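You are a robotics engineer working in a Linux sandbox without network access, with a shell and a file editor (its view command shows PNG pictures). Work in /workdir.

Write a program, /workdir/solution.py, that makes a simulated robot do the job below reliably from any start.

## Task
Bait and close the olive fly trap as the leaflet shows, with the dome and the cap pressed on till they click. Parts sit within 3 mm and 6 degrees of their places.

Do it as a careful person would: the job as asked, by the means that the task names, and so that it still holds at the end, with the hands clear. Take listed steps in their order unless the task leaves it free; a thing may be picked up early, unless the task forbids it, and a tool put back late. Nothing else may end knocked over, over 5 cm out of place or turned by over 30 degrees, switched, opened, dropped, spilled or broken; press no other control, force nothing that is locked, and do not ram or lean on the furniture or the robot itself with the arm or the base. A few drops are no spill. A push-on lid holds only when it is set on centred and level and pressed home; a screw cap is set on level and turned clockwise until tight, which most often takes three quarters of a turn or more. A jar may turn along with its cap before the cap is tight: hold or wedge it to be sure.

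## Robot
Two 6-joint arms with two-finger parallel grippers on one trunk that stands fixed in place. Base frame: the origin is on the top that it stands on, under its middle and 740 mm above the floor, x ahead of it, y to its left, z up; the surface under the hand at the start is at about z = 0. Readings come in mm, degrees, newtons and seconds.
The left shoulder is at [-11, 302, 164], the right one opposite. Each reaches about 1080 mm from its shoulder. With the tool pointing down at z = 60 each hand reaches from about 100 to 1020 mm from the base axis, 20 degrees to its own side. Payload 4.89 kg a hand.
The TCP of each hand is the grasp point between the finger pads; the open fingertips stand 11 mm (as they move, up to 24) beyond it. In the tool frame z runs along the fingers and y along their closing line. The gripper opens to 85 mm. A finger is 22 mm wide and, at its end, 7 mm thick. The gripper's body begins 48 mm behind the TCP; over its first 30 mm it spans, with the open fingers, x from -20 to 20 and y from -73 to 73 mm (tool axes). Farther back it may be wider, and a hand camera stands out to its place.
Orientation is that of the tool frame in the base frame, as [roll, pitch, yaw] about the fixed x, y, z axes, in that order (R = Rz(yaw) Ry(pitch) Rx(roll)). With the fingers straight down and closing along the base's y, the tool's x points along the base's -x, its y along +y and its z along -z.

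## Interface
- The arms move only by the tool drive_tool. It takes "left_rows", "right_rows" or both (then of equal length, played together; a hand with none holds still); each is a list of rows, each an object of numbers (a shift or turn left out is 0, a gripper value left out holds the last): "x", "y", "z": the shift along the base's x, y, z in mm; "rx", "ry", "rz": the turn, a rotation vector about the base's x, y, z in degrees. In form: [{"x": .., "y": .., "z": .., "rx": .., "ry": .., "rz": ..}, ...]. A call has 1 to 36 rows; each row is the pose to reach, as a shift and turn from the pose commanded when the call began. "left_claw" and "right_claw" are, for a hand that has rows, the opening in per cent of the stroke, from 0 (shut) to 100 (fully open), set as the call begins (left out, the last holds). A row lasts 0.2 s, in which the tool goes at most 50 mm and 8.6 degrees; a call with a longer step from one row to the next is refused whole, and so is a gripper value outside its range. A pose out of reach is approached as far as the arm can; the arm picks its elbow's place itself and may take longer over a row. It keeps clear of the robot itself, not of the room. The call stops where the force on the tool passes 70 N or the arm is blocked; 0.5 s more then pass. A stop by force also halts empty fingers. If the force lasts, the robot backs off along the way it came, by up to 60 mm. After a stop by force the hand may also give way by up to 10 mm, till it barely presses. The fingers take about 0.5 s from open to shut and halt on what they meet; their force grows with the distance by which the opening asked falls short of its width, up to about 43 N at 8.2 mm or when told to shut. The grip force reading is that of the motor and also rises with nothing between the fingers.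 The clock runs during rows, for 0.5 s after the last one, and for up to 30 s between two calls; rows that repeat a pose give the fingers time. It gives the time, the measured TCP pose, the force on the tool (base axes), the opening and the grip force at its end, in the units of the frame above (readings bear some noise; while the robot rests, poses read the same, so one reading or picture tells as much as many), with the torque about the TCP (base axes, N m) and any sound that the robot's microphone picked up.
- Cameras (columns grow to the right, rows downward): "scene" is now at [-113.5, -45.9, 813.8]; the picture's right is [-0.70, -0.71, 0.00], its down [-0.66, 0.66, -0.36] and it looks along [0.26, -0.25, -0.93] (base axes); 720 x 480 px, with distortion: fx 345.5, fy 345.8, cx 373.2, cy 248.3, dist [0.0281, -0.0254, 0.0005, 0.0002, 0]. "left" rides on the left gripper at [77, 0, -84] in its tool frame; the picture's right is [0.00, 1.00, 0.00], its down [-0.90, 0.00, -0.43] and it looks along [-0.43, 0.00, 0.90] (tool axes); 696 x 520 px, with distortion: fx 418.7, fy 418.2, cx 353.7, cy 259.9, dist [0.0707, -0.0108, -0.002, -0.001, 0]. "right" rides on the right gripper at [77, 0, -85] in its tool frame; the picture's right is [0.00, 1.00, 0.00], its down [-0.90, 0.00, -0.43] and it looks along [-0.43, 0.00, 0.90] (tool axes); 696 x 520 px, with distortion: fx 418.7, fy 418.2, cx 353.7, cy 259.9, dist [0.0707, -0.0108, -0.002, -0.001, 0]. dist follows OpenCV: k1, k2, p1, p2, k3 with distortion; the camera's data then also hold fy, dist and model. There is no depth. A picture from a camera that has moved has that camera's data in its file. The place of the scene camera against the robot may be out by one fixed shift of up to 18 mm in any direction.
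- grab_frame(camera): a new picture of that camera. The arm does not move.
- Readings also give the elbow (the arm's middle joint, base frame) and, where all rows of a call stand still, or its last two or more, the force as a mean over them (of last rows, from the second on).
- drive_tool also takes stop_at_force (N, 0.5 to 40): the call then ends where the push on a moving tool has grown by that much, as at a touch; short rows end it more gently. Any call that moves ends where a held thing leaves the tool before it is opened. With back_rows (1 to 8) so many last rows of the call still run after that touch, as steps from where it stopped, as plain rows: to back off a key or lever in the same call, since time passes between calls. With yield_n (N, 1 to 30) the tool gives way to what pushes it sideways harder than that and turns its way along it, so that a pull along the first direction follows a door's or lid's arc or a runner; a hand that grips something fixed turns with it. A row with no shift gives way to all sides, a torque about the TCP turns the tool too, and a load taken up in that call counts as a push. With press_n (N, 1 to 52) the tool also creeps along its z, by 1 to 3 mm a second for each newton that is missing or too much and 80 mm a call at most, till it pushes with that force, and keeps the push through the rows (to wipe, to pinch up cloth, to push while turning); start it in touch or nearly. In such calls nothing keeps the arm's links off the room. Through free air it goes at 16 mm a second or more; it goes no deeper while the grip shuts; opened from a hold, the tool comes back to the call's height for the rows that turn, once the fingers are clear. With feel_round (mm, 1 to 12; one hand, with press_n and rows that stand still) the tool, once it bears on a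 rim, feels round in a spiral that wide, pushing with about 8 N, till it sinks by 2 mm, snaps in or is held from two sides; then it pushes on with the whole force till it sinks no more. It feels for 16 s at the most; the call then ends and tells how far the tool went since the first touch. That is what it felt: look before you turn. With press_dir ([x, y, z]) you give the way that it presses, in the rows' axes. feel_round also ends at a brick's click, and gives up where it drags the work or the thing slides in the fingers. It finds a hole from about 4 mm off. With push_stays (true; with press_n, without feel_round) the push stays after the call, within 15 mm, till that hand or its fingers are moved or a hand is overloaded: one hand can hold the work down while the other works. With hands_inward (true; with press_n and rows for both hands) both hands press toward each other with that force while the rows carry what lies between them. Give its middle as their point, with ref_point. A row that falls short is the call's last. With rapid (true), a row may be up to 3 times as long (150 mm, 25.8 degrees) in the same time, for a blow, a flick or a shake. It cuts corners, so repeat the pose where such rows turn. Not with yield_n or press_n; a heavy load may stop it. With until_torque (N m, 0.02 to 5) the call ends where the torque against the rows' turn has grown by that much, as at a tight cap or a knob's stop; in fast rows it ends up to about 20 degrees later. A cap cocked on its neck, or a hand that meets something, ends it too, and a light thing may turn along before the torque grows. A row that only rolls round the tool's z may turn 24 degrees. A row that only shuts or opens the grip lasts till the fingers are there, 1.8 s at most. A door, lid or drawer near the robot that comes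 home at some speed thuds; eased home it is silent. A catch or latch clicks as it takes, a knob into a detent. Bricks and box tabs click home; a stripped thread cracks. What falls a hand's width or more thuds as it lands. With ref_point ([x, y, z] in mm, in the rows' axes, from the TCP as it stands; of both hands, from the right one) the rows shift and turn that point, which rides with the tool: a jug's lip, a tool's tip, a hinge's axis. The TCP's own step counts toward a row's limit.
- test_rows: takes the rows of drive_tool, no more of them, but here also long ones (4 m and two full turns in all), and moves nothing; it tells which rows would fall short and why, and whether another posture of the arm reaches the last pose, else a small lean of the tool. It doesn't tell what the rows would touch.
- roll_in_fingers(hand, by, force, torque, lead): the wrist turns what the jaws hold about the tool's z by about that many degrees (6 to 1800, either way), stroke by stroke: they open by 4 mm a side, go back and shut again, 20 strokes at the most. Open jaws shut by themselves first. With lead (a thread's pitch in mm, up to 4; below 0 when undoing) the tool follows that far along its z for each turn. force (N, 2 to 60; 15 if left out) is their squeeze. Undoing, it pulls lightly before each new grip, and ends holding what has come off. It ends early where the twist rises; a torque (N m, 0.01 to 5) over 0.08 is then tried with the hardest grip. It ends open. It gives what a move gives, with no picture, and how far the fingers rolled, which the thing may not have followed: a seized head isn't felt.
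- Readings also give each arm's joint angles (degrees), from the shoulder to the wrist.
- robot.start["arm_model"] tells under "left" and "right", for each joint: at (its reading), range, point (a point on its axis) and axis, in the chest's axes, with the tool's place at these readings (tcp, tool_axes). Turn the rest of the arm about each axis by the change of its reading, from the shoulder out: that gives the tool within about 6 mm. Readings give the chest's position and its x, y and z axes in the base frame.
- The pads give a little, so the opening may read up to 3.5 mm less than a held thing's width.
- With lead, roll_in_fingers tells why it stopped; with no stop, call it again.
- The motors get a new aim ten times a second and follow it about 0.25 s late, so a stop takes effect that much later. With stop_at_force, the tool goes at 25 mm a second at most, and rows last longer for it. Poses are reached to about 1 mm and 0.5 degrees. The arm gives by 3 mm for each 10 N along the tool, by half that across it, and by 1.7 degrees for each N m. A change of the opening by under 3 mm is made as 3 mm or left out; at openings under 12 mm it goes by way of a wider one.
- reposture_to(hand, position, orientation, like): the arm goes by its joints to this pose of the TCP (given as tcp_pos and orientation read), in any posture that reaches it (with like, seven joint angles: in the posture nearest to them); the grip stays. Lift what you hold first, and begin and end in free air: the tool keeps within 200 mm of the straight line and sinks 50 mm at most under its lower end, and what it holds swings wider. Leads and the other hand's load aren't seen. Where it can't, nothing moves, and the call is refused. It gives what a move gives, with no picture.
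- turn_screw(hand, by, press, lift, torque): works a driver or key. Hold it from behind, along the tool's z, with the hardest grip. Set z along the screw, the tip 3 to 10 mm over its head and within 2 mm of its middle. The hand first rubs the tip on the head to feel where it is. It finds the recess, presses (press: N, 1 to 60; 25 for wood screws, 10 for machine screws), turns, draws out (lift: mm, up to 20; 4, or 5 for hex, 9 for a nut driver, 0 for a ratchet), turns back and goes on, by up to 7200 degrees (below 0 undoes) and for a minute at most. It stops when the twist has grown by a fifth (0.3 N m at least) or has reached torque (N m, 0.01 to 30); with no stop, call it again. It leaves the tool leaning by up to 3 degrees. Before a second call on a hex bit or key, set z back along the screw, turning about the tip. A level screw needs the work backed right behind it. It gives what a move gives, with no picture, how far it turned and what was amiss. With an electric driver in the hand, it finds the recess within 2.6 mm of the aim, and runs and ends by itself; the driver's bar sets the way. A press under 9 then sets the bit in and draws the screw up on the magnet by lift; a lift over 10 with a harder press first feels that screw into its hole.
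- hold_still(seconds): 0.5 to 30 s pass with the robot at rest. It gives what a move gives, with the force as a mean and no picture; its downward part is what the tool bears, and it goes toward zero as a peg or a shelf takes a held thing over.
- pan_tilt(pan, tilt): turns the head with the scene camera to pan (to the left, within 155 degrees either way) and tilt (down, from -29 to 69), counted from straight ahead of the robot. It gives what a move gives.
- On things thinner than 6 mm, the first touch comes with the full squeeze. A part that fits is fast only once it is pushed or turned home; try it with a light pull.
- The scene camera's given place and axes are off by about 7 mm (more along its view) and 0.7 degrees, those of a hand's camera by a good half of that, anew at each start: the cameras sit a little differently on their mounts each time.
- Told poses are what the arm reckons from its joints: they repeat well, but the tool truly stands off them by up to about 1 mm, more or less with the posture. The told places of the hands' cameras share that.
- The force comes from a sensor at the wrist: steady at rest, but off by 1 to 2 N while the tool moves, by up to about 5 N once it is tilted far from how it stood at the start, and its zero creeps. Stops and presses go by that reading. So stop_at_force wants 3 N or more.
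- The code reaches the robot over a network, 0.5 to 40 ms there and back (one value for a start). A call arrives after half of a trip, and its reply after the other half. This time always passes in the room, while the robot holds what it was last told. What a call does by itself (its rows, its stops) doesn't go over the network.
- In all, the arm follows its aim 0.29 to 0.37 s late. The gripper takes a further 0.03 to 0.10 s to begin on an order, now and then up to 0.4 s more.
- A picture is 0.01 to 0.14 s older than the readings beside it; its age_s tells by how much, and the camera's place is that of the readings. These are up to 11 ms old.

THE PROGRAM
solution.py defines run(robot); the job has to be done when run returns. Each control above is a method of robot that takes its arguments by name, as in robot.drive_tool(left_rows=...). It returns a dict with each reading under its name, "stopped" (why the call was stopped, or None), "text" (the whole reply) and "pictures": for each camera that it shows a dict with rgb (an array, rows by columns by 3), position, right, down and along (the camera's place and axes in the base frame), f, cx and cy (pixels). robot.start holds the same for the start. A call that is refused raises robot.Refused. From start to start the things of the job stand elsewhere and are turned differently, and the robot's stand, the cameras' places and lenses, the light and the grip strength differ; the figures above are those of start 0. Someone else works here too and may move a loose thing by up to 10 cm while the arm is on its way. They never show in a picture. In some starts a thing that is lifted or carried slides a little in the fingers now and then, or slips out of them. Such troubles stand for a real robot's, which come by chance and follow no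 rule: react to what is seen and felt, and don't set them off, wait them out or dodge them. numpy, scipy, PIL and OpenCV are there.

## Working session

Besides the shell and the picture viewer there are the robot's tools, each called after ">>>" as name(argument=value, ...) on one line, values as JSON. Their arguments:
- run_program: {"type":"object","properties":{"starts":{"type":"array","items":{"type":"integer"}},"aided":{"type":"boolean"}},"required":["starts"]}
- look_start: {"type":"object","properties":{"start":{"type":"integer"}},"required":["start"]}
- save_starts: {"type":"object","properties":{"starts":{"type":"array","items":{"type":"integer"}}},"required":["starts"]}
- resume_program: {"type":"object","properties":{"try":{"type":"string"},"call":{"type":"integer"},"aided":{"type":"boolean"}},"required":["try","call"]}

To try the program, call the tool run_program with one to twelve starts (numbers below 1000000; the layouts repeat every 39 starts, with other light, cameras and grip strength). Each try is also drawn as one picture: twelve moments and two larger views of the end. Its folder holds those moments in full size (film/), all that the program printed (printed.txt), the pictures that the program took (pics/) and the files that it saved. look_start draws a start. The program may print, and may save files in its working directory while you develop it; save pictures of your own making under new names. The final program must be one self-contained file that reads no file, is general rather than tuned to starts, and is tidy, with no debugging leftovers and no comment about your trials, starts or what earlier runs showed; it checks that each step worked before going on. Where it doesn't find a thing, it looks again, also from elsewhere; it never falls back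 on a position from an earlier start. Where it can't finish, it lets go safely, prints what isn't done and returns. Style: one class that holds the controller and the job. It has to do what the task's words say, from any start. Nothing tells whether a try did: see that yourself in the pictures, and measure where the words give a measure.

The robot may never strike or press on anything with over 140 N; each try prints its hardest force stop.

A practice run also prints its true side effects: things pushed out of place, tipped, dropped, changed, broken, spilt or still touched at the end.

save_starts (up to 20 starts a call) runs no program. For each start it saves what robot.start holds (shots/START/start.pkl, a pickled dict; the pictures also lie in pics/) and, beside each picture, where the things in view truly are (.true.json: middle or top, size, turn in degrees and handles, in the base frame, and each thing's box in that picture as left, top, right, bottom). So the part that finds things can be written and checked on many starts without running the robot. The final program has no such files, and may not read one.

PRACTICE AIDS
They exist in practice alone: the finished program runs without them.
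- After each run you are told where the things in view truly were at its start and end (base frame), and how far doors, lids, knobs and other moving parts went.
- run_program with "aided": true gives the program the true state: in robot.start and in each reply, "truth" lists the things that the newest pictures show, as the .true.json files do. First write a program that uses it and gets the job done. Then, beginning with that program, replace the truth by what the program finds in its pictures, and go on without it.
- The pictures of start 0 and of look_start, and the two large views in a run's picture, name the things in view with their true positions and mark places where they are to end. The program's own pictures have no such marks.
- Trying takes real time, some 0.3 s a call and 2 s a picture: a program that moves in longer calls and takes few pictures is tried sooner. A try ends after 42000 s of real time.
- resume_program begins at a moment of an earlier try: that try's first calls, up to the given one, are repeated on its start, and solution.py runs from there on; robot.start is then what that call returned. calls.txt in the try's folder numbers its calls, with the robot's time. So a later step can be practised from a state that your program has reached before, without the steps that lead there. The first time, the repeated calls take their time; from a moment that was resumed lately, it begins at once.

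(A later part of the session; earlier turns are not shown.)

View /workdir/runs/041_start422/film.png

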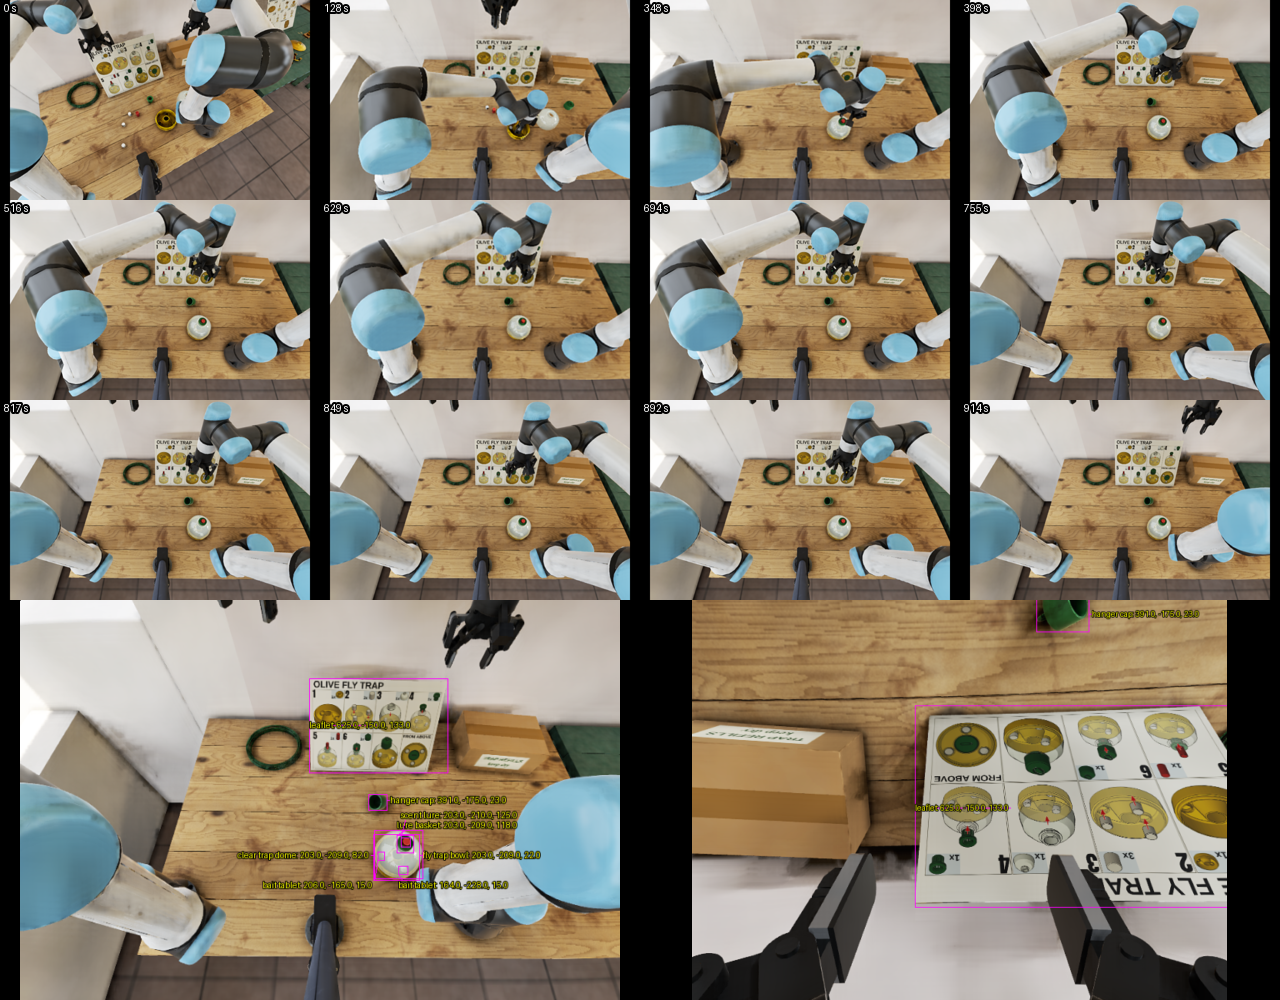

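```bash
cd /workdir; ls runs/041_start422/pics | wc -l; ls runs/041_start422/pics | tail -120 | grep png | tr '\n' ' '; echo; wc -l dev/p*.py; cat dev/build.sh; cat dev/res.sh
```

```text
342
487_left.png 490_left.png 493_scene.png 495_scene.png 498_left.png 501_left.png 503_scene.png 505_scene.png 508_left.png 511_left.png 514_left.png 517_left.png 524_left.png 526_scene.png 528_scene.png 535_right.png 538_right.png 540_scene.png 542_scene.png 545_right.png 548_right.png 550_scene.png 552_scene.png 555_right.png 558_right.png 560_scene.png 562_scene.png 565_right.png 568_right.png 570_scene.png 572_scene.png 575_right.png 578_right.png 586_right.png 588_scene.png 590_scene.png 593_right.png 596_right.png 598_scene.png 600_scene.png 603_right.png 606_right.png 609_right.png 612_right.png 614_scene.png 616_scene.png 619_right.png 622_right.png 625_right.png 627_scene.png 629_scene.png 632_right.png 635_right.png 638_right.png 640_scene.png 642_scene.png 645_right.png 648_right.png 651_right.png 653_scene.png 
  252 dev/p0_head.py
  315 dev/p1_move.py
  316 dev/p2_see.py
  711 dev/p3_job.py
    2 dev/p4_run.py
   24 dev/plan_test.py
   25 dev/plot.py
   14 dev/pr.py
   11 dev/probe.py
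 1670 total
#!/bin/bash
cd /workdir/dev
if [ "$1" = final ]; then cat p0_head.py p1_move.py p2_see.py p3_job.py p4_run.py > ../solution.py; else cat p0_head.py p1_move.py p2_see.py p3_job.py dbg.py > ../solution.py; fi
python3 -m py_compile ../solution.py && wc -l ../solution.py; rm -rf ../__pycache__
#!/bin/bash
cd /workdir/dev; ./build.sh; sed -i "s/^RESUME=.*/RESUME=('$1',$2)/" ../solution.py
```

```bash
cd /workdir; sed -n 140,520p solution.py
```

```text
def fingertip(opening):
    """How far the fingertips stand beyond the TCP."""
    return np.sqrt(56.8 ** 2 - (opening / 2 - 5.5) ** 2) - 32.1


def part_at(kind, foot, axis=UP, squeeze=np.eye(3)):
    """A part at a pose; the squeeze is how the fingers deform it."""
    return SimpleNamespace(kind=kind, foot=np.array(foot, float), axis=np.array(axis, float), squeeze=squeeze)


def extent(kind):
    """Radius and height."""
    return np.max(SECTIONS[kind], axis=0)


def middle(part):
    return part.foot + part.axis * extent(part.kind)[1] / 2


def tilt_of(part):
    return np.linalg.norm(slant(part.axis))


def resting(kind, place, tilt=0, azimuth=0):
    """A part that is tipped toward a bearing and rests with its middle over a place."""
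    axis = turn(bearing(azimuth + 90), tilt) @ UP
    lowest = np.min(SECTIONS[kind] @ np.array([-np.hypot(*axis[:2]), axis[2]]))
    return part_at(kind, place - axis * [1, 1, 0] * extent(kind)[1] / 2 - lowest * UP, axis)


def ways_to_rest(kind, place):
    """The poses in which a part can stand or lie at a place."""
    return [resting(kind, place, tilt, azimuth) for tilt in (0,) + FALLS[kind]
            for azimuth in range(0, 360, 30 if tilt % 180 else 360)]


def ways_to_lean(kind, place):
    """The poses in which a part can be propped up at a place."""
    return [resting(kind, place, tilt, azimuth) for tilt in range(5, PROPPED, 5)
            for azimuth in np.arange(0, 360, 300 / tilt)]


def best_fit(fits):
    return max(fits, key=lambda fit: fit.support)


def surface(part, step):
    """Points round each corner of a part's section, some degrees apart."""
    rings = [r * bearing(np.arange(0, 360, step)) + z * UP for r, z in SECTIONS[part.kind]]
    return part.foot + np.concatenate(rings) @ upright_to(part.axis).T


@lru_cache(None)
def distance_map(kind):
    """Distance from a part's hull, by height (from 100 under its foot) and radius."""
    section = SECTIONS[kind] + [(0, 0)] + [(LOOP_RADIUS + LOOP_WIRE, 58), (0, 60)] * (kind == 'cap')
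    hull = cv2.convexHull(np.int32(section + [(0, extent(kind)[1])]) + [0, 100])
    return cv2.distanceTransform(cv2.fillConvexPoly(np.ones((320, 200), np.uint8), hull, 0), cv2.DIST_L2, 5)


def distance_from(part, points):
    """Distance of points from a part's hull."""
    height = (points - part.foot) @ part.axis
    radius = np.sqrt(np.maximum(((points - part.foot) ** 2).sum(-1) - height ** 2, 0))
    row, column = np.clip(height + 100.5, 0, 319).astype(int), np.clip(radius + 0.5, 0, 199).astype(int)
    return distance_map(part.kind)[row, column]


def grip_on(kind, lean=0, tilt=0):
    """The grip on a part, with the fingers leaning from its axis by some angle.

    Tablets sit off centre, so that the fingers clear the bowl's wall. A grip also tells the bearing
    of the cap's loop, whether it is fit for seating the part, and at what tilt to set it down if not.
    """
    width, height, depth = (UPENDED_GRIPS if abs(lean) > 100 else LEANING_GRIPS if lean else GRIPS)[kind]
    axis = (turn([0, 1, 0], lean) @ DOWN).T @ UP
    pad = np.array([-3 * (kind == 'tablet' and not lean), 0, fingertip(width) - depth])
    grip = part_at(kind, pad - axis * height, axis)
    grip.width, grip.lean, grip.loop, grip.sound, grip.tilt = width, lean, 0, not lean, tilt
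    return grip


def standing(grip, foot, yaws, tilt=0):
    """Tool poses, one for each yaw, at which a gripped part has its foot at a place, tipped toward the yaw."""
    poses = np.zeros((len(yaws), 6))
    poses[:, 3:5], poses[:, 5] = [0, tilt] - slant(DOWN @ grip.axis)[:2], yaws
    poses[:, :3] = foot - tool_axes(poses) @ grip.foot
    return poses


def taking(grip, part):
    """Tool poses at which a grip takes a part as it rests, with the fingers closing level."""
    tilt = tilt_of(part)
    if tilt < 1:
        return standing(grip, part.foot, YAWS)
    yaws = YAWS if tilt > 179 else direction(part.axis)[None]
    ends = [(part.foot, yaws, tilt)]
    if part.kind in RODS:
        ends.append((2 * middle(part) - part.foot, yaws + 180, 180 - tilt))
    poses = np.concatenate([standing(grip, foot, yaws + 180 * (sign < 0), sign * tilt)
                            for foot, yaws, tilt in ends for sign in (1, -1)])
    return poses[abs(poses[:, 4]) < abs(poses[:, 4]).min() + 45]


def setting(grip, place, yaws=YAWS):
    """Tool poses at which a gripped part comes to rest at a place."""
    tilt = -np.sign(grip.lean) * grip.tilt
    feet = [resting(grip.kind, place, grip.tilt, yaw + 180 * (tilt < 0)).foot for yaw in yaws]
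    return standing(grip, np.array(feet), yaws, tilt)


class TrapJob:
    """Finds the parts, plans the arms' ways and builds the trap, with one hand at work at a time."""

    def __init__(self, robot):
        self.robot = robot
        # A refused call, or a picture that a fit cannot work with, is a setback too.
        self.troubles = (Setback, robot.Refused, ValueError, cv2.error)
        self.reading = robot.start
        # Each tool's commanded pose, the working hand, its grip, and what it has felt and heard.
        self.aims = {hand: tool_pose(*self.measured(hand)) for hand in SHOULDERS}
        self.hand = 'right'
        self.held = None
        self.unloaded = 0
        self.clicked = False
        # Each camera's mount error, and the wood's hue as that camera sees it.
        self.mounts = {camera: np.zeros(6) for camera in ('left', 'right', 'scene')}
        self.wood = dict.fromkeys(self.mounts, (0.24, 0.41))
        self.calibrated = set()
        self.overview = None
        # Where things are: the cups' bearings, which of them are filled, and which kinds may have fallen over.
        self.leaflet = None
        self.loose = []
        self.bowl = None
        self.cups = np.array([0.0, 120.0, 240.0])
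        self.filled = []
        self.done = []
        self.upset = set()
        self.cups_in_doubt = False
        # What has gone wrong since the last part was seated.
        self.tried = []
        self.bumps = []
        self.hindrances = 0

    # ------------------------------------------------------------------ room

    @staticmethod
    def heading(hand, poses):
        """Bearing of the arm's plane, and the wrist's place."""
        wrist = poses[..., :3] - 242 * tool_axes(poses)[..., 2]
        offset = np.degrees(np.arcsin(134 / np.maximum(apart(wrist, SHOULDERS[hand]), 134)))
        return direction(wrist - SHOULDERS[hand]) - OFFSET_SIDE[hand] * offset, wrist

    def swing(self, hand):
        """The headings between which an arm can swing before its shoulder's housing meets a tall part."""
        headings = np.r_[self.heading(hand, self.aims[hand])[0], np.arange(-168, 169, 2)]
        centres = SHOULDERS[hand] + OFFSET_SIDE[hand] * bearing(headings + 90)[:, None] * np.array(HOUSING)[:, None]
        gaps = self.from_things(np.insert(centres, 3, HOUSING_RADIUS, 2), self.loose + self.trap())
        blocked = headings[gaps < min(0, gaps[0] - 1)]
        return max(blocked[blocked < headings[0]], default=-168), min(blocked[blocked > headings[0]], default=168)

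    def arm_balls(self, hand, poses):
        """Balls that cover an arm at each pose, and how far the pose lies within its reach."""
        shoulder = SHOULDERS[hand]
        heading, wrist = self.heading(hand, poses)
        ahead, aside = bearing(heading), OFFSET_SIDE[hand] * bearing(heading + 90)
        knuckle = wrist - 100 * unit(np.cross(tool_axes(poses)[..., 2], bearing(heading + 90)))
        end = knuckle - 134 * aside
        length = np.linalg.norm(end - shoulder, axis=1)
        rise = (np.arctan2(end[:, 2] - shoulder[2], ((end - shoulder) * ahead).sum(1))
                + np.arccos(np.clip((425 ** 2 - 392 ** 2 + length ** 2) / (2 * 425 * length), -1, 1)))[:, None]
        elbow = shoulder + 425 * (ahead * np.cos(rise) + UP * np.sin(rise))
        balls = [(shoulder + aside * out, HOUSING_RADIUS) for out in HOUSING]
        balls += [(shoulder + 138 * aside + (elbow - shoulder) * t, 56) for t in np.linspace(0.2, 1, 6)]
        balls += [(elbow + (end - elbow) * t, 48) for t in np.linspace(0, 0.85, 6)]
        balls += [(centre, 56) for centre in (end, knuckle, wrist)]
        low, high = self.swing(hand)
        limits = [806 - length, np.linalg.norm(end - shoulder - 20 * UP, axis=1) - 148,
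                  3 * (173 - abs(wrap(poses[:, 5] - heading))), 3 * (heading - low), 3 * (high - heading)]
        limits += [apart(elbow + aside * out, MAST) - 104 for out in (0, 70, 138)]
        return np.stack([np.c_[centre, np.full(len(poses), r)] for centre, r in balls], 1), np.min(limits, 0)

    @staticmethod
    def hand_balls(poses, opening, grip=None):
        """Balls that cover a hand, its camera and what it holds at each pose."""
        y, z = opening / 2, fingertip(opening)
        finger = [(x, y + out, z - back, r) for x in (-5, 5) for out, back, r in ((4, 5, 6), (7, 20, 9))]
        finger += [(0, y + 12, z - 40, 17), (0, 35 + 0.4 * y, -62, 22)]
        balls = np.r_[finger, np.multiply(finger, [1, -1, 1, 1]),
                      [(0, 0, -88, 40), (0, 0, -140, 42), (0, 0, -190, 42), (45, 0, -120, 25), (77, 0, -100, 26)]]
        if grip:
            skin = surface(grip, 30 if grip.kind == 'dome' else 60)
            balls = np.r_[balls, np.c_[skin, np.zeros(len(skin))]]
        centres = poses[:, None, :3] + np.einsum('nij,mj->nmi', tool_axes(poses), balls[:, :3])
        return np.concatenate([centres, np.broadcast_to(balls[:, 3:], (len(poses), len(balls), 1))], 2)

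    @staticmethod
    def between(some, others):
        """Least gap, for each pose, between two sets of balls."""
        a, b = some[..., :, None, :], others[..., None, :, :]
        return (np.sqrt(sum((a[..., i] - b[..., i]) ** 2 for i in range(3))) - a[..., 3] - b[..., 3]).min((-1, -2))

    def from_robot(self, balls):
        """Least gap, for each pose, to the robot's fixed parts."""
        plinths = [np.maximum(apart(balls, shoulder) - PLINTH_RADIUS, balls[..., 2] - PLINTH_HEIGHT)
                   for shoulder in SHOULDERS.values()]
        return np.minimum(self.between(balls, FIXED_BALLS), (np.min(plinths, 0) - balls[..., 3]).min(-1))

    def whole_arm(self, hand, poses):
        """Balls that cover an arm and its open hand at each pose."""
        return np.concatenate([self.arm_balls(hand, poses)[0], self.hand_balls(poses, 85)], 1)

    def from_things(self, balls, things):
        """Least gap, for each pose, to some parts, the leaflet and the row of things beside it."""
        points = balls[..., :3]
        gaps = [np.full(points.shape[:-1], 200.0)] + [distance_from(thing, points) for thing in things]
        if self.leaflet:
            back, left, up = np.moveaxis((points - self.leaflet.foot) @ turn(UP, self.leaflet.yaw), -1, 0)
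            gaps.append(np.max([0.5 * up - 0.866 * back, abs(left) - 215, up - 270], 0))
            row = np.max([-30 - back, left + 250, up - 115], 0)
            gaps.append(np.maximum(row, balls[..., 3] + 8 + np.maximum(row, -70) / 10))
        return (np.min(gaps, 0) - balls[..., 3]).min(-1)

    def room(self, hand, poses, opening, grip=None, things=None, alone=False):
        """For each pose, the hand's gap to the things, and the margin that the robot leaves it.

        Alone, the hand may count on the other arm being at whichever rest suits it best.
        """
        things = self.loose + self.trap() if things is None else things
        arm, reach = self.arm_balls(hand, poses)
        tool = self.hand_balls(poses, opening, grip)
        margins = [reach, self.between(tool, arm[:, :8]), self.from_things(arm[:, 2:], self.loose + self.trap()),
                   self.from_robot(np.concatenate([tool, arm[:, 8:]], 1)),
                   4 * np.where(tool[..., 3] > 0, tool[..., 2] - tool[..., 3], 99).min(1)]
        margins += [np.linalg.norm(poses[:, :3] - bump, axis=1) - 25 for bump in self.bumps]
        idle = self.whole_arm(OTHER[hand], self.rests(OTHER[hand])[:5] if alone else self.aims[OTHER[hand]][None])
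        margins.append(np.max([self.between(np.concatenate([tool, arm], 1), balls) for balls in idle], 0))
        return self.from_things(tool, things), np.min(margins, 0)

    def besides(self, target):
        """All the parts but a target; where that belongs to the trap, all but the trap."""
        spared = [target] + self.trap() * bool(self.on_trap(target)) if target else []
        return [thing for thing in self.loose + self.trap()
                if not any(other.kind == thing.kind and apart(other.foot, thing.foot) < 1 for other in spared)]

    def space(self, kind, places, target=None):
        """The gap round a part of a kind at each of some places."""
        balls = np.c_[places + 20 * UP, np.full(len(places), extent(kind)[0])][:, None]
        return np.minimum(self.from_things(balls, self.besides(target)), self.from_robot(balls))

    def merit(self, hand, poses, opening, target=None, rise=80):
        """How well a hand can go straight down to each pose at a target; below zero it cannot."""
        things = self.besides(target)
        column = np.concatenate([poses + RAISED * rise * share for share in (0, 0.3, 0.6, 1)])
        gap, margin = (v.reshape(4, -1).min(0) for v in self.room(hand, column, opening, things=things, alone=True))
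        facing = np.cos(np.radians(poses[:, 5] - self.leaflet.yaw))
        worth = np.minimum(gap, 20) + 0.4 * np.minimum(margin, 30) + 2 * (1 + facing)
        return np.where((gap > 0) & (margin > 0), worth, np.minimum(gap, margin) - 1)

    def ranked(self, poses, opening, target=None, rise=80):
        """The poses that the working hand can go down to, the best and nearest first."""
        merit = self.merit(self.hand, poses, opening, target, rise)
        turns = abs(self.unwound(poses)[:, 5] - self.unwound(self.aims[self.hand])[5])
        return poses[[i for i in np.argsort(0.03 * turns - merit) if merit[i] > 0]]

    def over(self, place, heights):
        """Poses with the fingers straight down over a place, at the first of some heights that the hand can get to."""
        for height in heights:
            poses = self.ranked(np.array([[*place[:2], height, 0, 0, yaw] for yaw in YAWS]), 85, rise=0)
            if len(poses):
                break
        return poses

    def unwound(self, poses):
        """The poses with their yaws counted the way that the working wrist can turn."""
        poses, heading = np.array(poses, float), self.heading(self.hand, poses)[0]
        poses[..., 5] = heading + wrap(poses[..., 5] - heading)
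        return poses

    def line(self, start, goal, step=40, curved=False):
        """Poses one row apart, on a straight line or on a curve round the shoulder."""
        start, goal = self.unwound(start), self.unwound(goal)
        shoulder = SHOULDERS[self.hand]
        ends = np.array([start[:3], goal[:3]])
        (near, far), (first, last) = apart(ends, shoulder), direction(ends - shoulder)
        length = np.linalg.norm(np.r_[goal[:3] - start[:3], curved * max(near, far) * np.radians(last - first)])
        count = int(max(length / step, np.linalg.norm(goal[3:] - start[3:]) / 7.5)) + 1
        share = np.arange(1, count + 1)[:, None] / count
        poses = start + (goal - start) * share
        if curved:
            arc = (near + (far - near) * share) * bearing(first + (last - first) * share[:, 0])
            poses[:, :2] = (shoulder + arc)[:, :2]
        return poses

    def routes(self, goal, opening=None, alone=False):
        """Yield clear ways to a goal, as poses that lead to some height, across, and on to the goal."""
        start, opening = self.aims[self.hand], max(self.read('opening'), opening or 0)
        far = apart(start, goal) > 40 or np.linalg.norm(goal[3:5] - start[3:5]) > 10
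        under = -self.hand_balls(np.array([goal]) * (1 - RAISED), opening, self.held)[0, :, 2].min()
        lowest = max(min(start[2], goal[2]), far * (under + (60 if self.held else 110)))
        heights = np.arange(lowest, max(lowest, 480) + 1, 25)
        spans = [(max(h, start[2]), max(h, goal[2])) for h in heights] + [(h, h) for h in heights]
        spans += [pair for h in heights[1:8] for pair in ((lowest, h), (h, lowest))]
        for span, curved in product(dict.fromkeys(spans), (False, True)):
            first, last = (pose + RAISED * (height - pose[2]) for pose, height in zip((start, goal), span))
            up, across, down = self.line(start, first), self.line(first, last, 15, curved), self.line(last, goal)
            gap, margin = self.room(self.hand, np.r_[[start], up, across, down], opening, self.held, alone=alone)
            if gap[len(up):-len(down)].min() > (18 if far else 4) and margin.min() > min(margin[0] - 1, 0):
                yield np.r_[up, self.line(first, last, curved=curved), down]

    # ------------------------------------------------------------------ moving

    def measured(self, hand):
        """Place and axes of a tool as last read."""
        return (np.array(self.reading[hand + '_tcp_pos'], float),
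                Rotation.from_euler('xyz', self.reading[hand + '_orientation'], degrees=True).as_matrix())

    def read(self, name):
        return self.reading[f'{self.hand}_{name}']

    def rows(self, poses):
        """Poses as shifts and turns from the working hand's present aim."""
        aim = self.unwound(self.aims[self.hand])
        turns = Rotation.from_matrix(tool_axes(poses) @ tool_axes(aim).T).as_rotvec(degrees=True)
        long_way = abs(self.unwound(poses)[:, 5] - aim[5] - turns[:, 2]) > 180
        turns[long_way] -= 360 * unit(turns[long_way])
        rows = np.c_[poses[:, :3] - aim[:3], turns].tolist()
        return {self.hand + '_rows': [dict(zip(('x', 'y', 'z', 'rx', 'ry', 'rz'), row)) for row in rows]}

    def in_reach(self, poses):
        """Whether the robot itself expects to get through some poses."""
        sparse = poses[np.unique(np.linspace(0, len(poses) - 1, 30).round().astype(int))]
        return 'fall short' not in self.robot.test_rows(**self.rows(sparse))['text']

    def drive(self, poses, opening=None, loaded=False, **options):
        """Run the working hand through poses; tells whether it got to the last one."""
        if opening is not None:
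            options[self.hand + '_claw'] = float(np.clip(opening / 0.85, 0, 100))
        for i in range(0, len(poses), 20):
            aim = poses[i:i + 20][-1]
            self.reading = self.robot.drive_tool(**self.rows(poses[i:i + 20]), **options)
            self.clicked |= 'snap' in str(self.reading.get('heard'))
            pose = tool_pose(*self.measured(self.hand))
            miss = self.unwound(pose) - self.unwound(aim)
            arrived = not self.reading['stopped'] and (loaded or np.linalg.norm(miss[:3]) < 5)
            self.aims[self.hand] = aim + miss * 0.4 * (not loaded) if arrived else pose
            fell = 'left the tool' in str(self.reading['stopped'])
            if self.held and (fell or self.read('opening') < self.held.width - 9):
                kind, self.held = self.held.kind, None
                self.lose(kind)
                raise Setback(f'the {kind} slipped out of the fingers')
            if not arrived:
                return False
        return True

    def follow(self, poses, opening=None):
        """Go along poses and settle at the last; where the arm is held up, back off and keep away from there."""
        way = np.r_[[self.aims[self.hand]], poses]
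        if not self.drive(np.r_[poses, [poses[-1]] * 2], opening):
            here = self.aims[self.hand]
            before = way[max(np.linalg.norm(self.unwound(way) - self.unwound(here), axis=1).argmin() - 2, 0)]
            self.bumps.append(here[:3])
            self.drive(self.line(here, before, 15))
            raise Setback('the arm was held up on its way')

    def move(self, goal, step=40):
        self.follow(self.line(self.aims[self.hand], goal, step))

    def rise(self, height):
        self.move(self.aims[self.hand] + RAISED * height, 20)

    def set_fingers(self, opening):
        self.drive(np.array([self.aims[self.hand]] * 4), opening, loaded=True)

    def go(self, goal, opening=None, depth=0):
        """Go to a pose if there is a clear way and the hand can sink some more there; tells whether it did."""
        for way in islice(self.routes(goal, opening), 3):
            if self.in_reach(np.r_[way, self.line(goal, goal - RAISED * depth)]):
                self.follow(way, opening)
```

```bash
cd /workdir; cat dev/p2_see.py
```

```text
    # ------------------------------------------------------------------ seeing

    def make_view(self, camera, picture):
        """A picture with its camera, its colour masks and the pixels free of the fingers."""
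        left, _, right = np.linalg.svd(np.column_stack([picture[k] for k in ('right', 'down', 'along')]))
        rgb = cv2.GaussianBlur(np.asarray(picture['rgb'], np.float32), (0, 0), 0.7)
        view = SimpleNamespace(
            camera=camera, place=np.array(picture['position'], float), axes=left @ right,
            focus=np.array([picture['f'], picture['fy']]), dist=picture['dist'],
            centre=np.array([picture['cx'], picture['cy']]), tone=np.sqrt(rgb + 6))
        r, g, b = np.log(rgb + 6).transpose(2, 0, 1)
        warm, gold = r - g, g - b
        wood = (warm > 0.12) & (warm < 0.5) & (gold > 0.25) & (gold < 0.9) & (g > 4.2)
        if wood.mean() > 0.1:
            self.wood[camera] = np.median(warm[wood]), np.median(gold[wood])
        warm, gold = warm - self.wood[camera][0], gold - self.wood[camera][1]
        view.masks = {
            'wood': (warm + gold > -0.25) & (warm > -0.13) & (warm < 0.4) & (gold < 0.6),
            'white': (warm + gold < -0.35) & (warm > -0.42) & (warm < 0) & (g > 4.0),
            'green': warm < -0.55,
            'red': (warm > 0.5) & (warm - gold > 0.55),
            'print': gold - warm > 0.17}
        solid = ((gold > 0.6) & (warm > -0.4) & (warm < 0.45)).astype(np.uint8)
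        for outline in cv2.findContours(solid, cv2.RETR_EXTERNAL, cv2.CHAIN_APPROX_SIMPLE)[0]:
            cv2.fillConvexPoly(solid, cv2.convexHull(outline), 1)
        view.masks['yellow'] = solid > 0
        view.masks['white'] |= (solid > 0) & (warm + gold < -0.12) & (warm > -0.42) & (g > 4.0)
        view.free = np.ones(g.shape, np.uint8)
        if camera != 'scene':
            place, axes = self.measured(camera)
            opening = self.reading[camera + '_opening']
            y, z = opening / 2, fingertip(opening)
            corners = np.array([(x, *corner) for x in (-12, 12) for corner in (
                (y - 1, z + 1), (y + 9, z + 1), (y + 20, z - 14), (75, -40), (y - 1, -40))])
            for side in (1, -1):
                pixels = self.project(view, place + (corners * [1, side, 1]) @ axes.T)
                cv2.fillConvexPoly(view.free, cv2.convexHull(pixels.astype(np.int32)), 0)
        view.open = view.free.copy()
        if self.held and camera == self.hand:
            cv2.fillConvexPoly(view.open, self.silhouette(view, self.in_hand()).astype(np.int32), 0)
        return view

    def look(self, camera=None):
        camera = camera or self.hand
        return self.make_view(camera, self.robot.grab_frame(camera=camera)['pictures'][camera])

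    def eye(self, view, mount=None):
        """Place and axes of a view's camera, with the error of its mount taken out."""
        mount = self.mounts[view.camera] if mount is None else mount
        if view.camera == 'scene':
            return view.place + mount[:3], view.axes
        return view.place + view.axes @ mount[:3], view.axes @ turn(mount[3:], 1)

    def project(self, view, points, mount=None):
        """The pixels at which a view shows some points."""
        place, axes = self.eye(view, mount)
        local = (points - place) @ axes
        flat = np.clip(local[..., :2] / np.maximum(local[..., 2:], 1), -2, 2)
        x, y = flat[..., 0], flat[..., 1]
        k1, k2, p1, p2, k3 = view.dist
        rr = np.minimum(x * x + y * y, 2)
        gain = 1 + rr * (k1 + rr * (k2 + rr * k3))
        return view.centre + view.focus * np.stack(
            [x * gain + 2 * p1 * x * y + p2 * (rr + 2 * x * x),
             y * gain + 2 * p2 * x * y + p1 * (rr + 2 * y * y)], -1)

    @staticmethod
    def sample(image, pixels):
        """Values of an image at pixels given as rows by columns by 2; zero outside it."""
        return cv2.remap(image.astype(np.float32), pixels.astype(np.float32), None, cv2.INTER_LINEAR)

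    def silhouette(self, view, part):
        """Convex outline of a part in a view."""
        return cv2.convexHull(self.project(view, surface(part, 15)).astype(np.float32))[:, 0]

    def overlap(self, view, part):
        """How a part's outline covers the pixels of its colour; None if it is mostly unseen."""
        outline = self.silhouette(view, part)
        area = cv2.contourArea(outline)
        band = int(np.clip(np.sqrt(area) / 6, 2, 20) + 0.5)
        low = np.maximum(outline.min(0).astype(int) - band - 1, 0)
        high = np.maximum(outline.max(0).astype(int) + band + 2, 0)
        window = np.s_[low[1]:high[1], low[0]:high[0]]
        free = view.open[window] > 0
        if area < 10 or free.sum() < area / 2:
            return None
        shape = cv2.fillConvexPoly(np.zeros(free.shape, np.uint8), ((outline - low) * 16).astype(np.int32), 1, shift=4)
        grown = cv2.distanceTransform(1 - shape, cv2.DIST_L2, 3) <= band
        inside, around = free & (shape > 0), free & grown & (shape == 0)
        colour, wood, bowl = (view.masks[name][window] for name in (COLOURS[part.kind], 'wood', 'yellow'))
        if inside.sum() < area / 2 or not around.any():
            return None
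        core = cv2.distanceTransform(shape, cv2.DIST_L2, 3) > band
        blob = (colour & grown | core) & free
        drift = np.argwhere(blob).mean(0) - np.argwhere(inside).mean(0) if blob.any() else np.zeros(2)
        return SimpleNamespace(
            score=colour[inside].mean() - colour[around].mean(), spill=colour[around].mean(), drift=drift[::-1],
            bare=wood[inside].mean(), ground=(wood | bowl & ~colour)[around].mean())

    def centre_on(self, view, part):
        """Slide a part level until its outline covers its colour; gives it with its overlap."""
        for _ in range(10):
            cover = self.overlap(view, part)
            if cover is None or np.linalg.norm(cover.drift) < 0.25:
                break
            pixels = self.project(view, middle(part) + np.array([[0, 0, 0], [1, 0, 0], [0, 1, 0]]))
            step = np.linalg.lstsq((pixels[1:] - pixels[0]).T, cover.drift, rcond=None)[0]
            part = part_at(part.kind, part.foot + np.r_[step, 0], part.axis)
        part.cover = cover
        return part

    def likeliest(self, view, parts):
        """Those of some guesses that a view shows, each centred on its colour, best first."""
        found = [self.centre_on(view, part) for part in parts]
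        found = [part for part in found if part.cover and part.cover.score > 0.05]
        return sorted(found, key=lambda part: 0.04 * (part.axis[2] < 0.99) - part.cover.score)[:60]

    def spot(self, view, kind, floor=0):
        """All the parts of one kind that a view shows resting at a height, best first."""
        radius, height = extent(kind)
        cell = max(2.5, radius / 10)
        x, y = np.meshgrid(np.arange(-250, 850, cell), np.arange(-800, 750, cell))
        grid = np.stack([x, y, np.full(x.shape, floor + height * 0.45)], -1)
        plan = self.sample(view.masks[COLOURS[kind]] * view.open, self.project(view, grid))
        spread = radius / cell
        blobs = cv2.GaussianBlur(plan, (0, 0), spread * 0.6) - cv2.GaussianBlur(plan, (0, 0), spread * 1.5)
        peaks = (blobs > 0.2) & (blobs == cv2.dilate(blobs, np.ones((9, 9))))
        places = grid[peaks][np.argsort(-blobs[peaks])][:25]
        found = self.likeliest(view, [resting(kind, np.r_[place[:2], floor]) for place in places])
        if kind in self.upset and floor < 10:
            found = [best for p in found if p.cover.ground > 0.25
                     for best in self.likeliest(view, ways_to_rest(kind, np.r_[middle(p)[:2], floor]) + [p])[:1]]
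        return [p for p in found if p.cover.score > 0.55 and p.cover.ground > 0.4]

    def spot_leaflet(self, view):
        """Middle of the leaflet's front edge, the way it leans back, and how well that fits."""
        printed = [(-150, 195), (-49, 193), (52, 180), (153, 180), (-150, 48), (-49, 46), (52, 55), (153, 45)]
        blank = [(s, t) for s in (-200, -100, 0, 103, 203) for t in (15, 100, 165)]
        marks = {'print': [(t / 2, -s, t * 0.866) for s, t in printed],
                 'white': [(t / 2, -s, t * 0.866) for s, t in blank],
                 'wood': [(-20, s, 0) for s in range(-200, 201, 50)]}
        soft = {name: cv2.GaussianBlur(view.masks[name].astype(np.float32), (0, 0), 2.5) for name in marks}

        def best(xs, ys, yaws):
            feet = np.stack(np.meshgrid(xs, ys, [0]), -1).reshape(-1, 1, 3)
            scores = np.array([sum(
                self.sample(soft[name], self.project(view, feet + points @ turn(UP, yaw).T)).mean(1)
                for name, points in marks.items()) for yaw in yaws])
            i, j = np.unravel_index(scores.argmax(), scores.shape)
            return feet[j, 0], yaws[i], scores[i, j] / 3

        foot, yaw, _ = best(np.arange(200, 750, 16), np.arange(-500, 500, 16), np.arange(-60, 80, 5))
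        steps = np.arange(-15, 16, 3)
        foot, yaw, score = best(foot[0] + steps, foot[1] + steps, yaw + steps / 3)
        return SimpleNamespace(foot=foot.astype(float), yaw=yaw, score=score)

    def blank_leaflet(self, view):
        """Let the leaflet's white count as bare ground in a view."""
        corners = np.array([(t / 2, s, t * 0.866) for s, t in ((-210, 2), (210, 2), (210, 150), (-210, 150))])
        points = self.leaflet.foot + corners @ turn(UP, self.leaflet.yaw).T
        sides = np.linspace(points, np.roll(points, 1, 0), 12).transpose(1, 0, 2)[:, ::-1].reshape(-1, 3)
        face = cv2.fillPoly(np.zeros_like(view.free), [self.project(view, sides).astype(np.int32)], 1) > 0
        view.masks['wood'] |= face & view.masks['white']
        view.masks['white'] &= ~face

    @staticmethod
    def edges(part, eye):
        """Points and directions, in the part's own frame, of the edges that an eye can see."""
        section = np.array(SECTIONS[part.kind], float)
        run = np.roll(section, -1, 0) - section
        normal = unit(run[:, ::-1] * [1, -1])
        eye = (eye - part.foot) @ upright_to(part.axis)
        away, toward = np.hypot(*eye[:2]) + 1e-6, direction(eye)
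        lean = normal[:, 1] * (eye[2] - section[:, 1]) - normal[:, 0] * section[:, 0]
        points, ways = [], []
        for i, (r, z) in enumerate(section):
            angles = np.arange(0, 360, 4 if r > 30 else 7.5)
            before, after = (normal[j, 0] * away * np.cos(np.radians(angles)) + lean[j] > 0 for j in (i - 1, i))
            sharp = normal[i] @ normal[i - 1] < 0.5
            convex = run[i - 1, 0] * run[i, 1] > run[i - 1, 1] * run[i, 0]
            angles = toward + angles[((before != after) | (before & sharp)) & convex & (r > 0)]
            points.append(r * bearing(angles) + z * UP)
            ways.append(bearing(angles + 90))
            length = np.linalg.norm(run[i])
            if length > 3 and r > 0 and abs(lean[i]) < abs(normal[i, 0]) * away:
                along = section[i] + np.arange(1, length - 0.9, 2)[:, None] * run[i] / length
                for side in (1, -1):
                    out = bearing(toward + side * np.degrees(np.arccos(-lean[i] / normal[i, 0] / away)))
                    points.append(along[:, :1] * out + along[:, 1:] * UP)
                    ways.append(np.tile((run[i, 0] * out + run[i, 1] * UP) / length, (len(along), 1)))
        points, ways = np.concatenate(points), np.concatenate(ways)
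        seen = ~TrapJob.hidden(part.kind, points, eye)
        return points[seen], ways[seen]

    @staticmethod
    def hidden(kind, points, eye):
        """Which points a part hides from an eye, all in the part's own frame."""
        solid = cv2.fillPoly(np.zeros((420, 300), np.uint8), [np.int32(np.array(SECTIONS[kind]) * 4) + [0, 8]], 1)
        ways = unit(eye - points)
        first = np.maximum(((extent(kind)[1] / 2 * UP - points) * ways).sum(1) - 75, 2)
        rays = points[:, None] + ways[:, None] * (first[:, None] + np.arange(0, 150, 1.5))[..., None]
        cells = np.stack([np.hypot(rays[..., 0], rays[..., 1]), rays[..., 2] + 2], -1) * 4
        return TrapJob.sample(cv2.erode(solid, np.ones((3, 3))), cells).max(1) > 0.5

    def trace(self, view, part, reach, others=()):
        """Pair the part's edge points with the picture's edges, up to some mm away."""
        eye = self.eye(view)[0]
        local, ways = self.edges(part, eye)
        axes = part.squeeze @ upright_to(part.axis)
        points = part.foot + local @ axes.T
        pixels = self.project(view, points)
        normals = unit(self.project(view, points + 0.1 * ways @ axes.T) - pixels)[:, ::-1] * [1, -1]
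        reach = max(reach * view.focus[0] / np.linalg.norm(middle(part) - eye), 1.5)
        steps = np.arange(-reach - 1.5, reach + 1.6, 0.5)
        lines = pixels[:, None] + normals[:, None] * steps[:, None]
        tone = sum(self.sample(view.tone, lines + k * normals[:, None, ::-1] * [1, -1]) for k in (-1, 0, 1)) / 3
        change = tone[:, 4:] - tone[:, :-4]
        slope = np.linalg.norm(change - 0.6 * change.mean(2, keepdims=True), axis=2)
        steps, inner = steps[3:-3], slope[:, 1:-1]
        crest = (inner >= slope[:, :-2]) & (inner > slope[:, 2:])
        worth = crest * np.minimum(inner, 1.5) * np.exp(-(steps / reach) ** 2)
        rows, k = np.arange(len(points)), worth.argmax(1)
        a, b, c = slope[rows, k], slope[rows, k + 1], slope[rows, k + 2]
        shift = steps[k] + 0.25 * (c - a) / np.maximum(2 * b - a - c, 1e-6)
        usable = self.sample(view.free, lines[:, [0, -1]]).min(1) > 0.99
        for other in others:
            frame = upright_to(other.axis)
            usable &= ~self.hidden(other.kind, (points - other.foot) @ frame, (eye - other.foot) @ frame)
        weight = np.clip(b / 0.8, 0, 1) * (worth[rows, k] > 0.08)
        return SimpleNamespace(
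            local=local[usable], normals=normals[usable], weight=weight[usable],
            pixels=(pixels + normals * np.clip(shift, -reach, reach)[:, None])[usable])

    def refine(self, views, part, slack, reaches=(4, 2, 1), others=(), frame=np.eye(3),
               mount_slack=(0,) * 6):
        """Fit a part's edges to views of one camera, and that camera's mount where it has slack.

        The slack says how far the part may be off: along the frame's x, y, z and tipped about
        its x and y.
        The fitted part carries the share of its edges that the pictures bear out.
        """
        camera, pivot = views[0].camera, middle(part)
        slack = np.r_[slack, mount_slack]
        free, start = slack > 0, self.mounts[camera]

        def unpack(values):
            change = np.zeros(11)
            change[free] = values * slack[free]
            tip = turn(frame[:, :2] @ change[3:5], 1)
            foot = pivot + frame @ change[:3] + tip @ (part.foot - pivot)
            return part_at(part.kind, foot, tip @ part.axis, part.squeeze), start + change[5:]

        def misses(values):
            moved, mount = unpack(values)
            axes = part.squeeze @ upright_to(moved.axis)
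            return np.concatenate([
                ((self.project(view, moved.foot + t.local @ axes.T, mount) - t.pixels) * t.normals).sum(1)
                for view, t in zip(views, traces)])

        values, fitted = np.zeros(free.sum()), part
        for reach in reaches:
            traces = [self.trace(view, fitted, reach, others) for view in views]
            weight = np.concatenate([t.weight for t in traces])
            for scale in (2 * reach, reach, reach):
                trust = weight / np.sqrt(1 + (misses(values) / scale) ** 2) / (1 + reach)
                values = least_squares(lambda v: np.r_[misses(v) * trust, v], values, method='lm').x
            fitted, self.mounts[camera] = unpack(values)
        fitted.borne_out = np.sum((abs(misses(values)) < 1.2) & (weight > 0.2))
        fitted.support = fitted.borne_out / max(len(weight), 20)
        return fitted

    def cup_angle(self, view, bowl):
        """Bearing of one of the bowl's three cups, by their bright rims or the tablets in them."""
        angles = np.arange(0, 360, 2)
        centres = (bowl.foot + CUP_RING * bearing(angles))[:, None]
        ring = bearing(np.arange(0, 360, 20))
        eye = self.eye(view)[0] - bowl.foot
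        light = np.log(view.tone[..., 0])
        white = view.masks['white']

        def read(image, radius, height):
            return self.sample(image, self.project(view, centres + radius * ring + height * UP))

        rims = (centres + 12.3 * ring + 12 * UP - bowl.foot).reshape(-1, 3)
        seen = ~self.hidden('bowl', rims, eye).reshape(len(angles), -1) & (read(view.free & ~white, 12.3, 12) > 0.99)
        rise = read(light, 12.3, 12) - (read(light, 8, 8) + read(light, 16, 12)) / 2
        evidence = (np.clip(rise, -0.12, 0.12) * seen).mean(1) + 0.1 * read(white & view.free, 7, 26).mean(1)
        angle = angles[evidence.reshape(3, -1).sum(0).argmax()]
        sure, turns = [1e-3], [0]
        for about in angle + np.array([0, 120, 240]):
            filled = read(white & view.free, 7, 26)[about // 2].mean() > 0.3
            guess = part_at('tablet' if filled else 'cup', self.cup_place(bowl, about))
            fit = self.refine([view], guess, (0.3, 3, 0, 0, 0), (1.5, 1, 0.7), [bowl], turn(UP, about))
            sure.append(fit.borne_out * (fit.support > 0.45) * (0.02 if filled else 1))
            turns.append(wrap(direction(fit.foot - bowl.foot) - about))
        return angle + np.average(turns, weights=sure)

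    @staticmethod
    def cup_place(bowl, angle):
        return bowl.foot + CUP_RING * bearing(angle) + 4 * UP

    def loop_angle(self, view, cap):
        """Bearing of the plane of the cap's hanging loop."""
        plane = np.stack([bearing(np.arange(180)), np.tile(UP, (180, 1))], 1) @ (cap.squeeze @ upright_to(cap.axis)).T
        out, along = (bearing(np.arange(5, 360, 10) + start)[:, :2] @ plane for start in (0, 90))
        core = cap.foot + LOOP_HEIGHT * cap.axis + LOOP_RADIUS * out
        side = unit(np.cross(along, core - self.eye(view)[0]))
        edges = [self.project(view, np.concatenate([core + side * wire, core - side * wire], 1))
                 for wire in (LOOP_WIRE - 0.13, LOOP_WIRE + 0.13)]
        slips = np.linspace(-0.9, 0.9, 5) * view.focus[0] / np.linalg.norm(core[0, 0] - view.place)
        score = 0
        for slip in product(slips, slips):
            inner, outer = (self.sample(view.tone, edge + slip) for edge in edges)
            score = np.maximum(score, np.minimum(np.linalg.norm(outer - inner, axis=2), 1.5).mean(1))
        return sum(np.roll(score, step) for step in range(-3, 4)).argmax()
```

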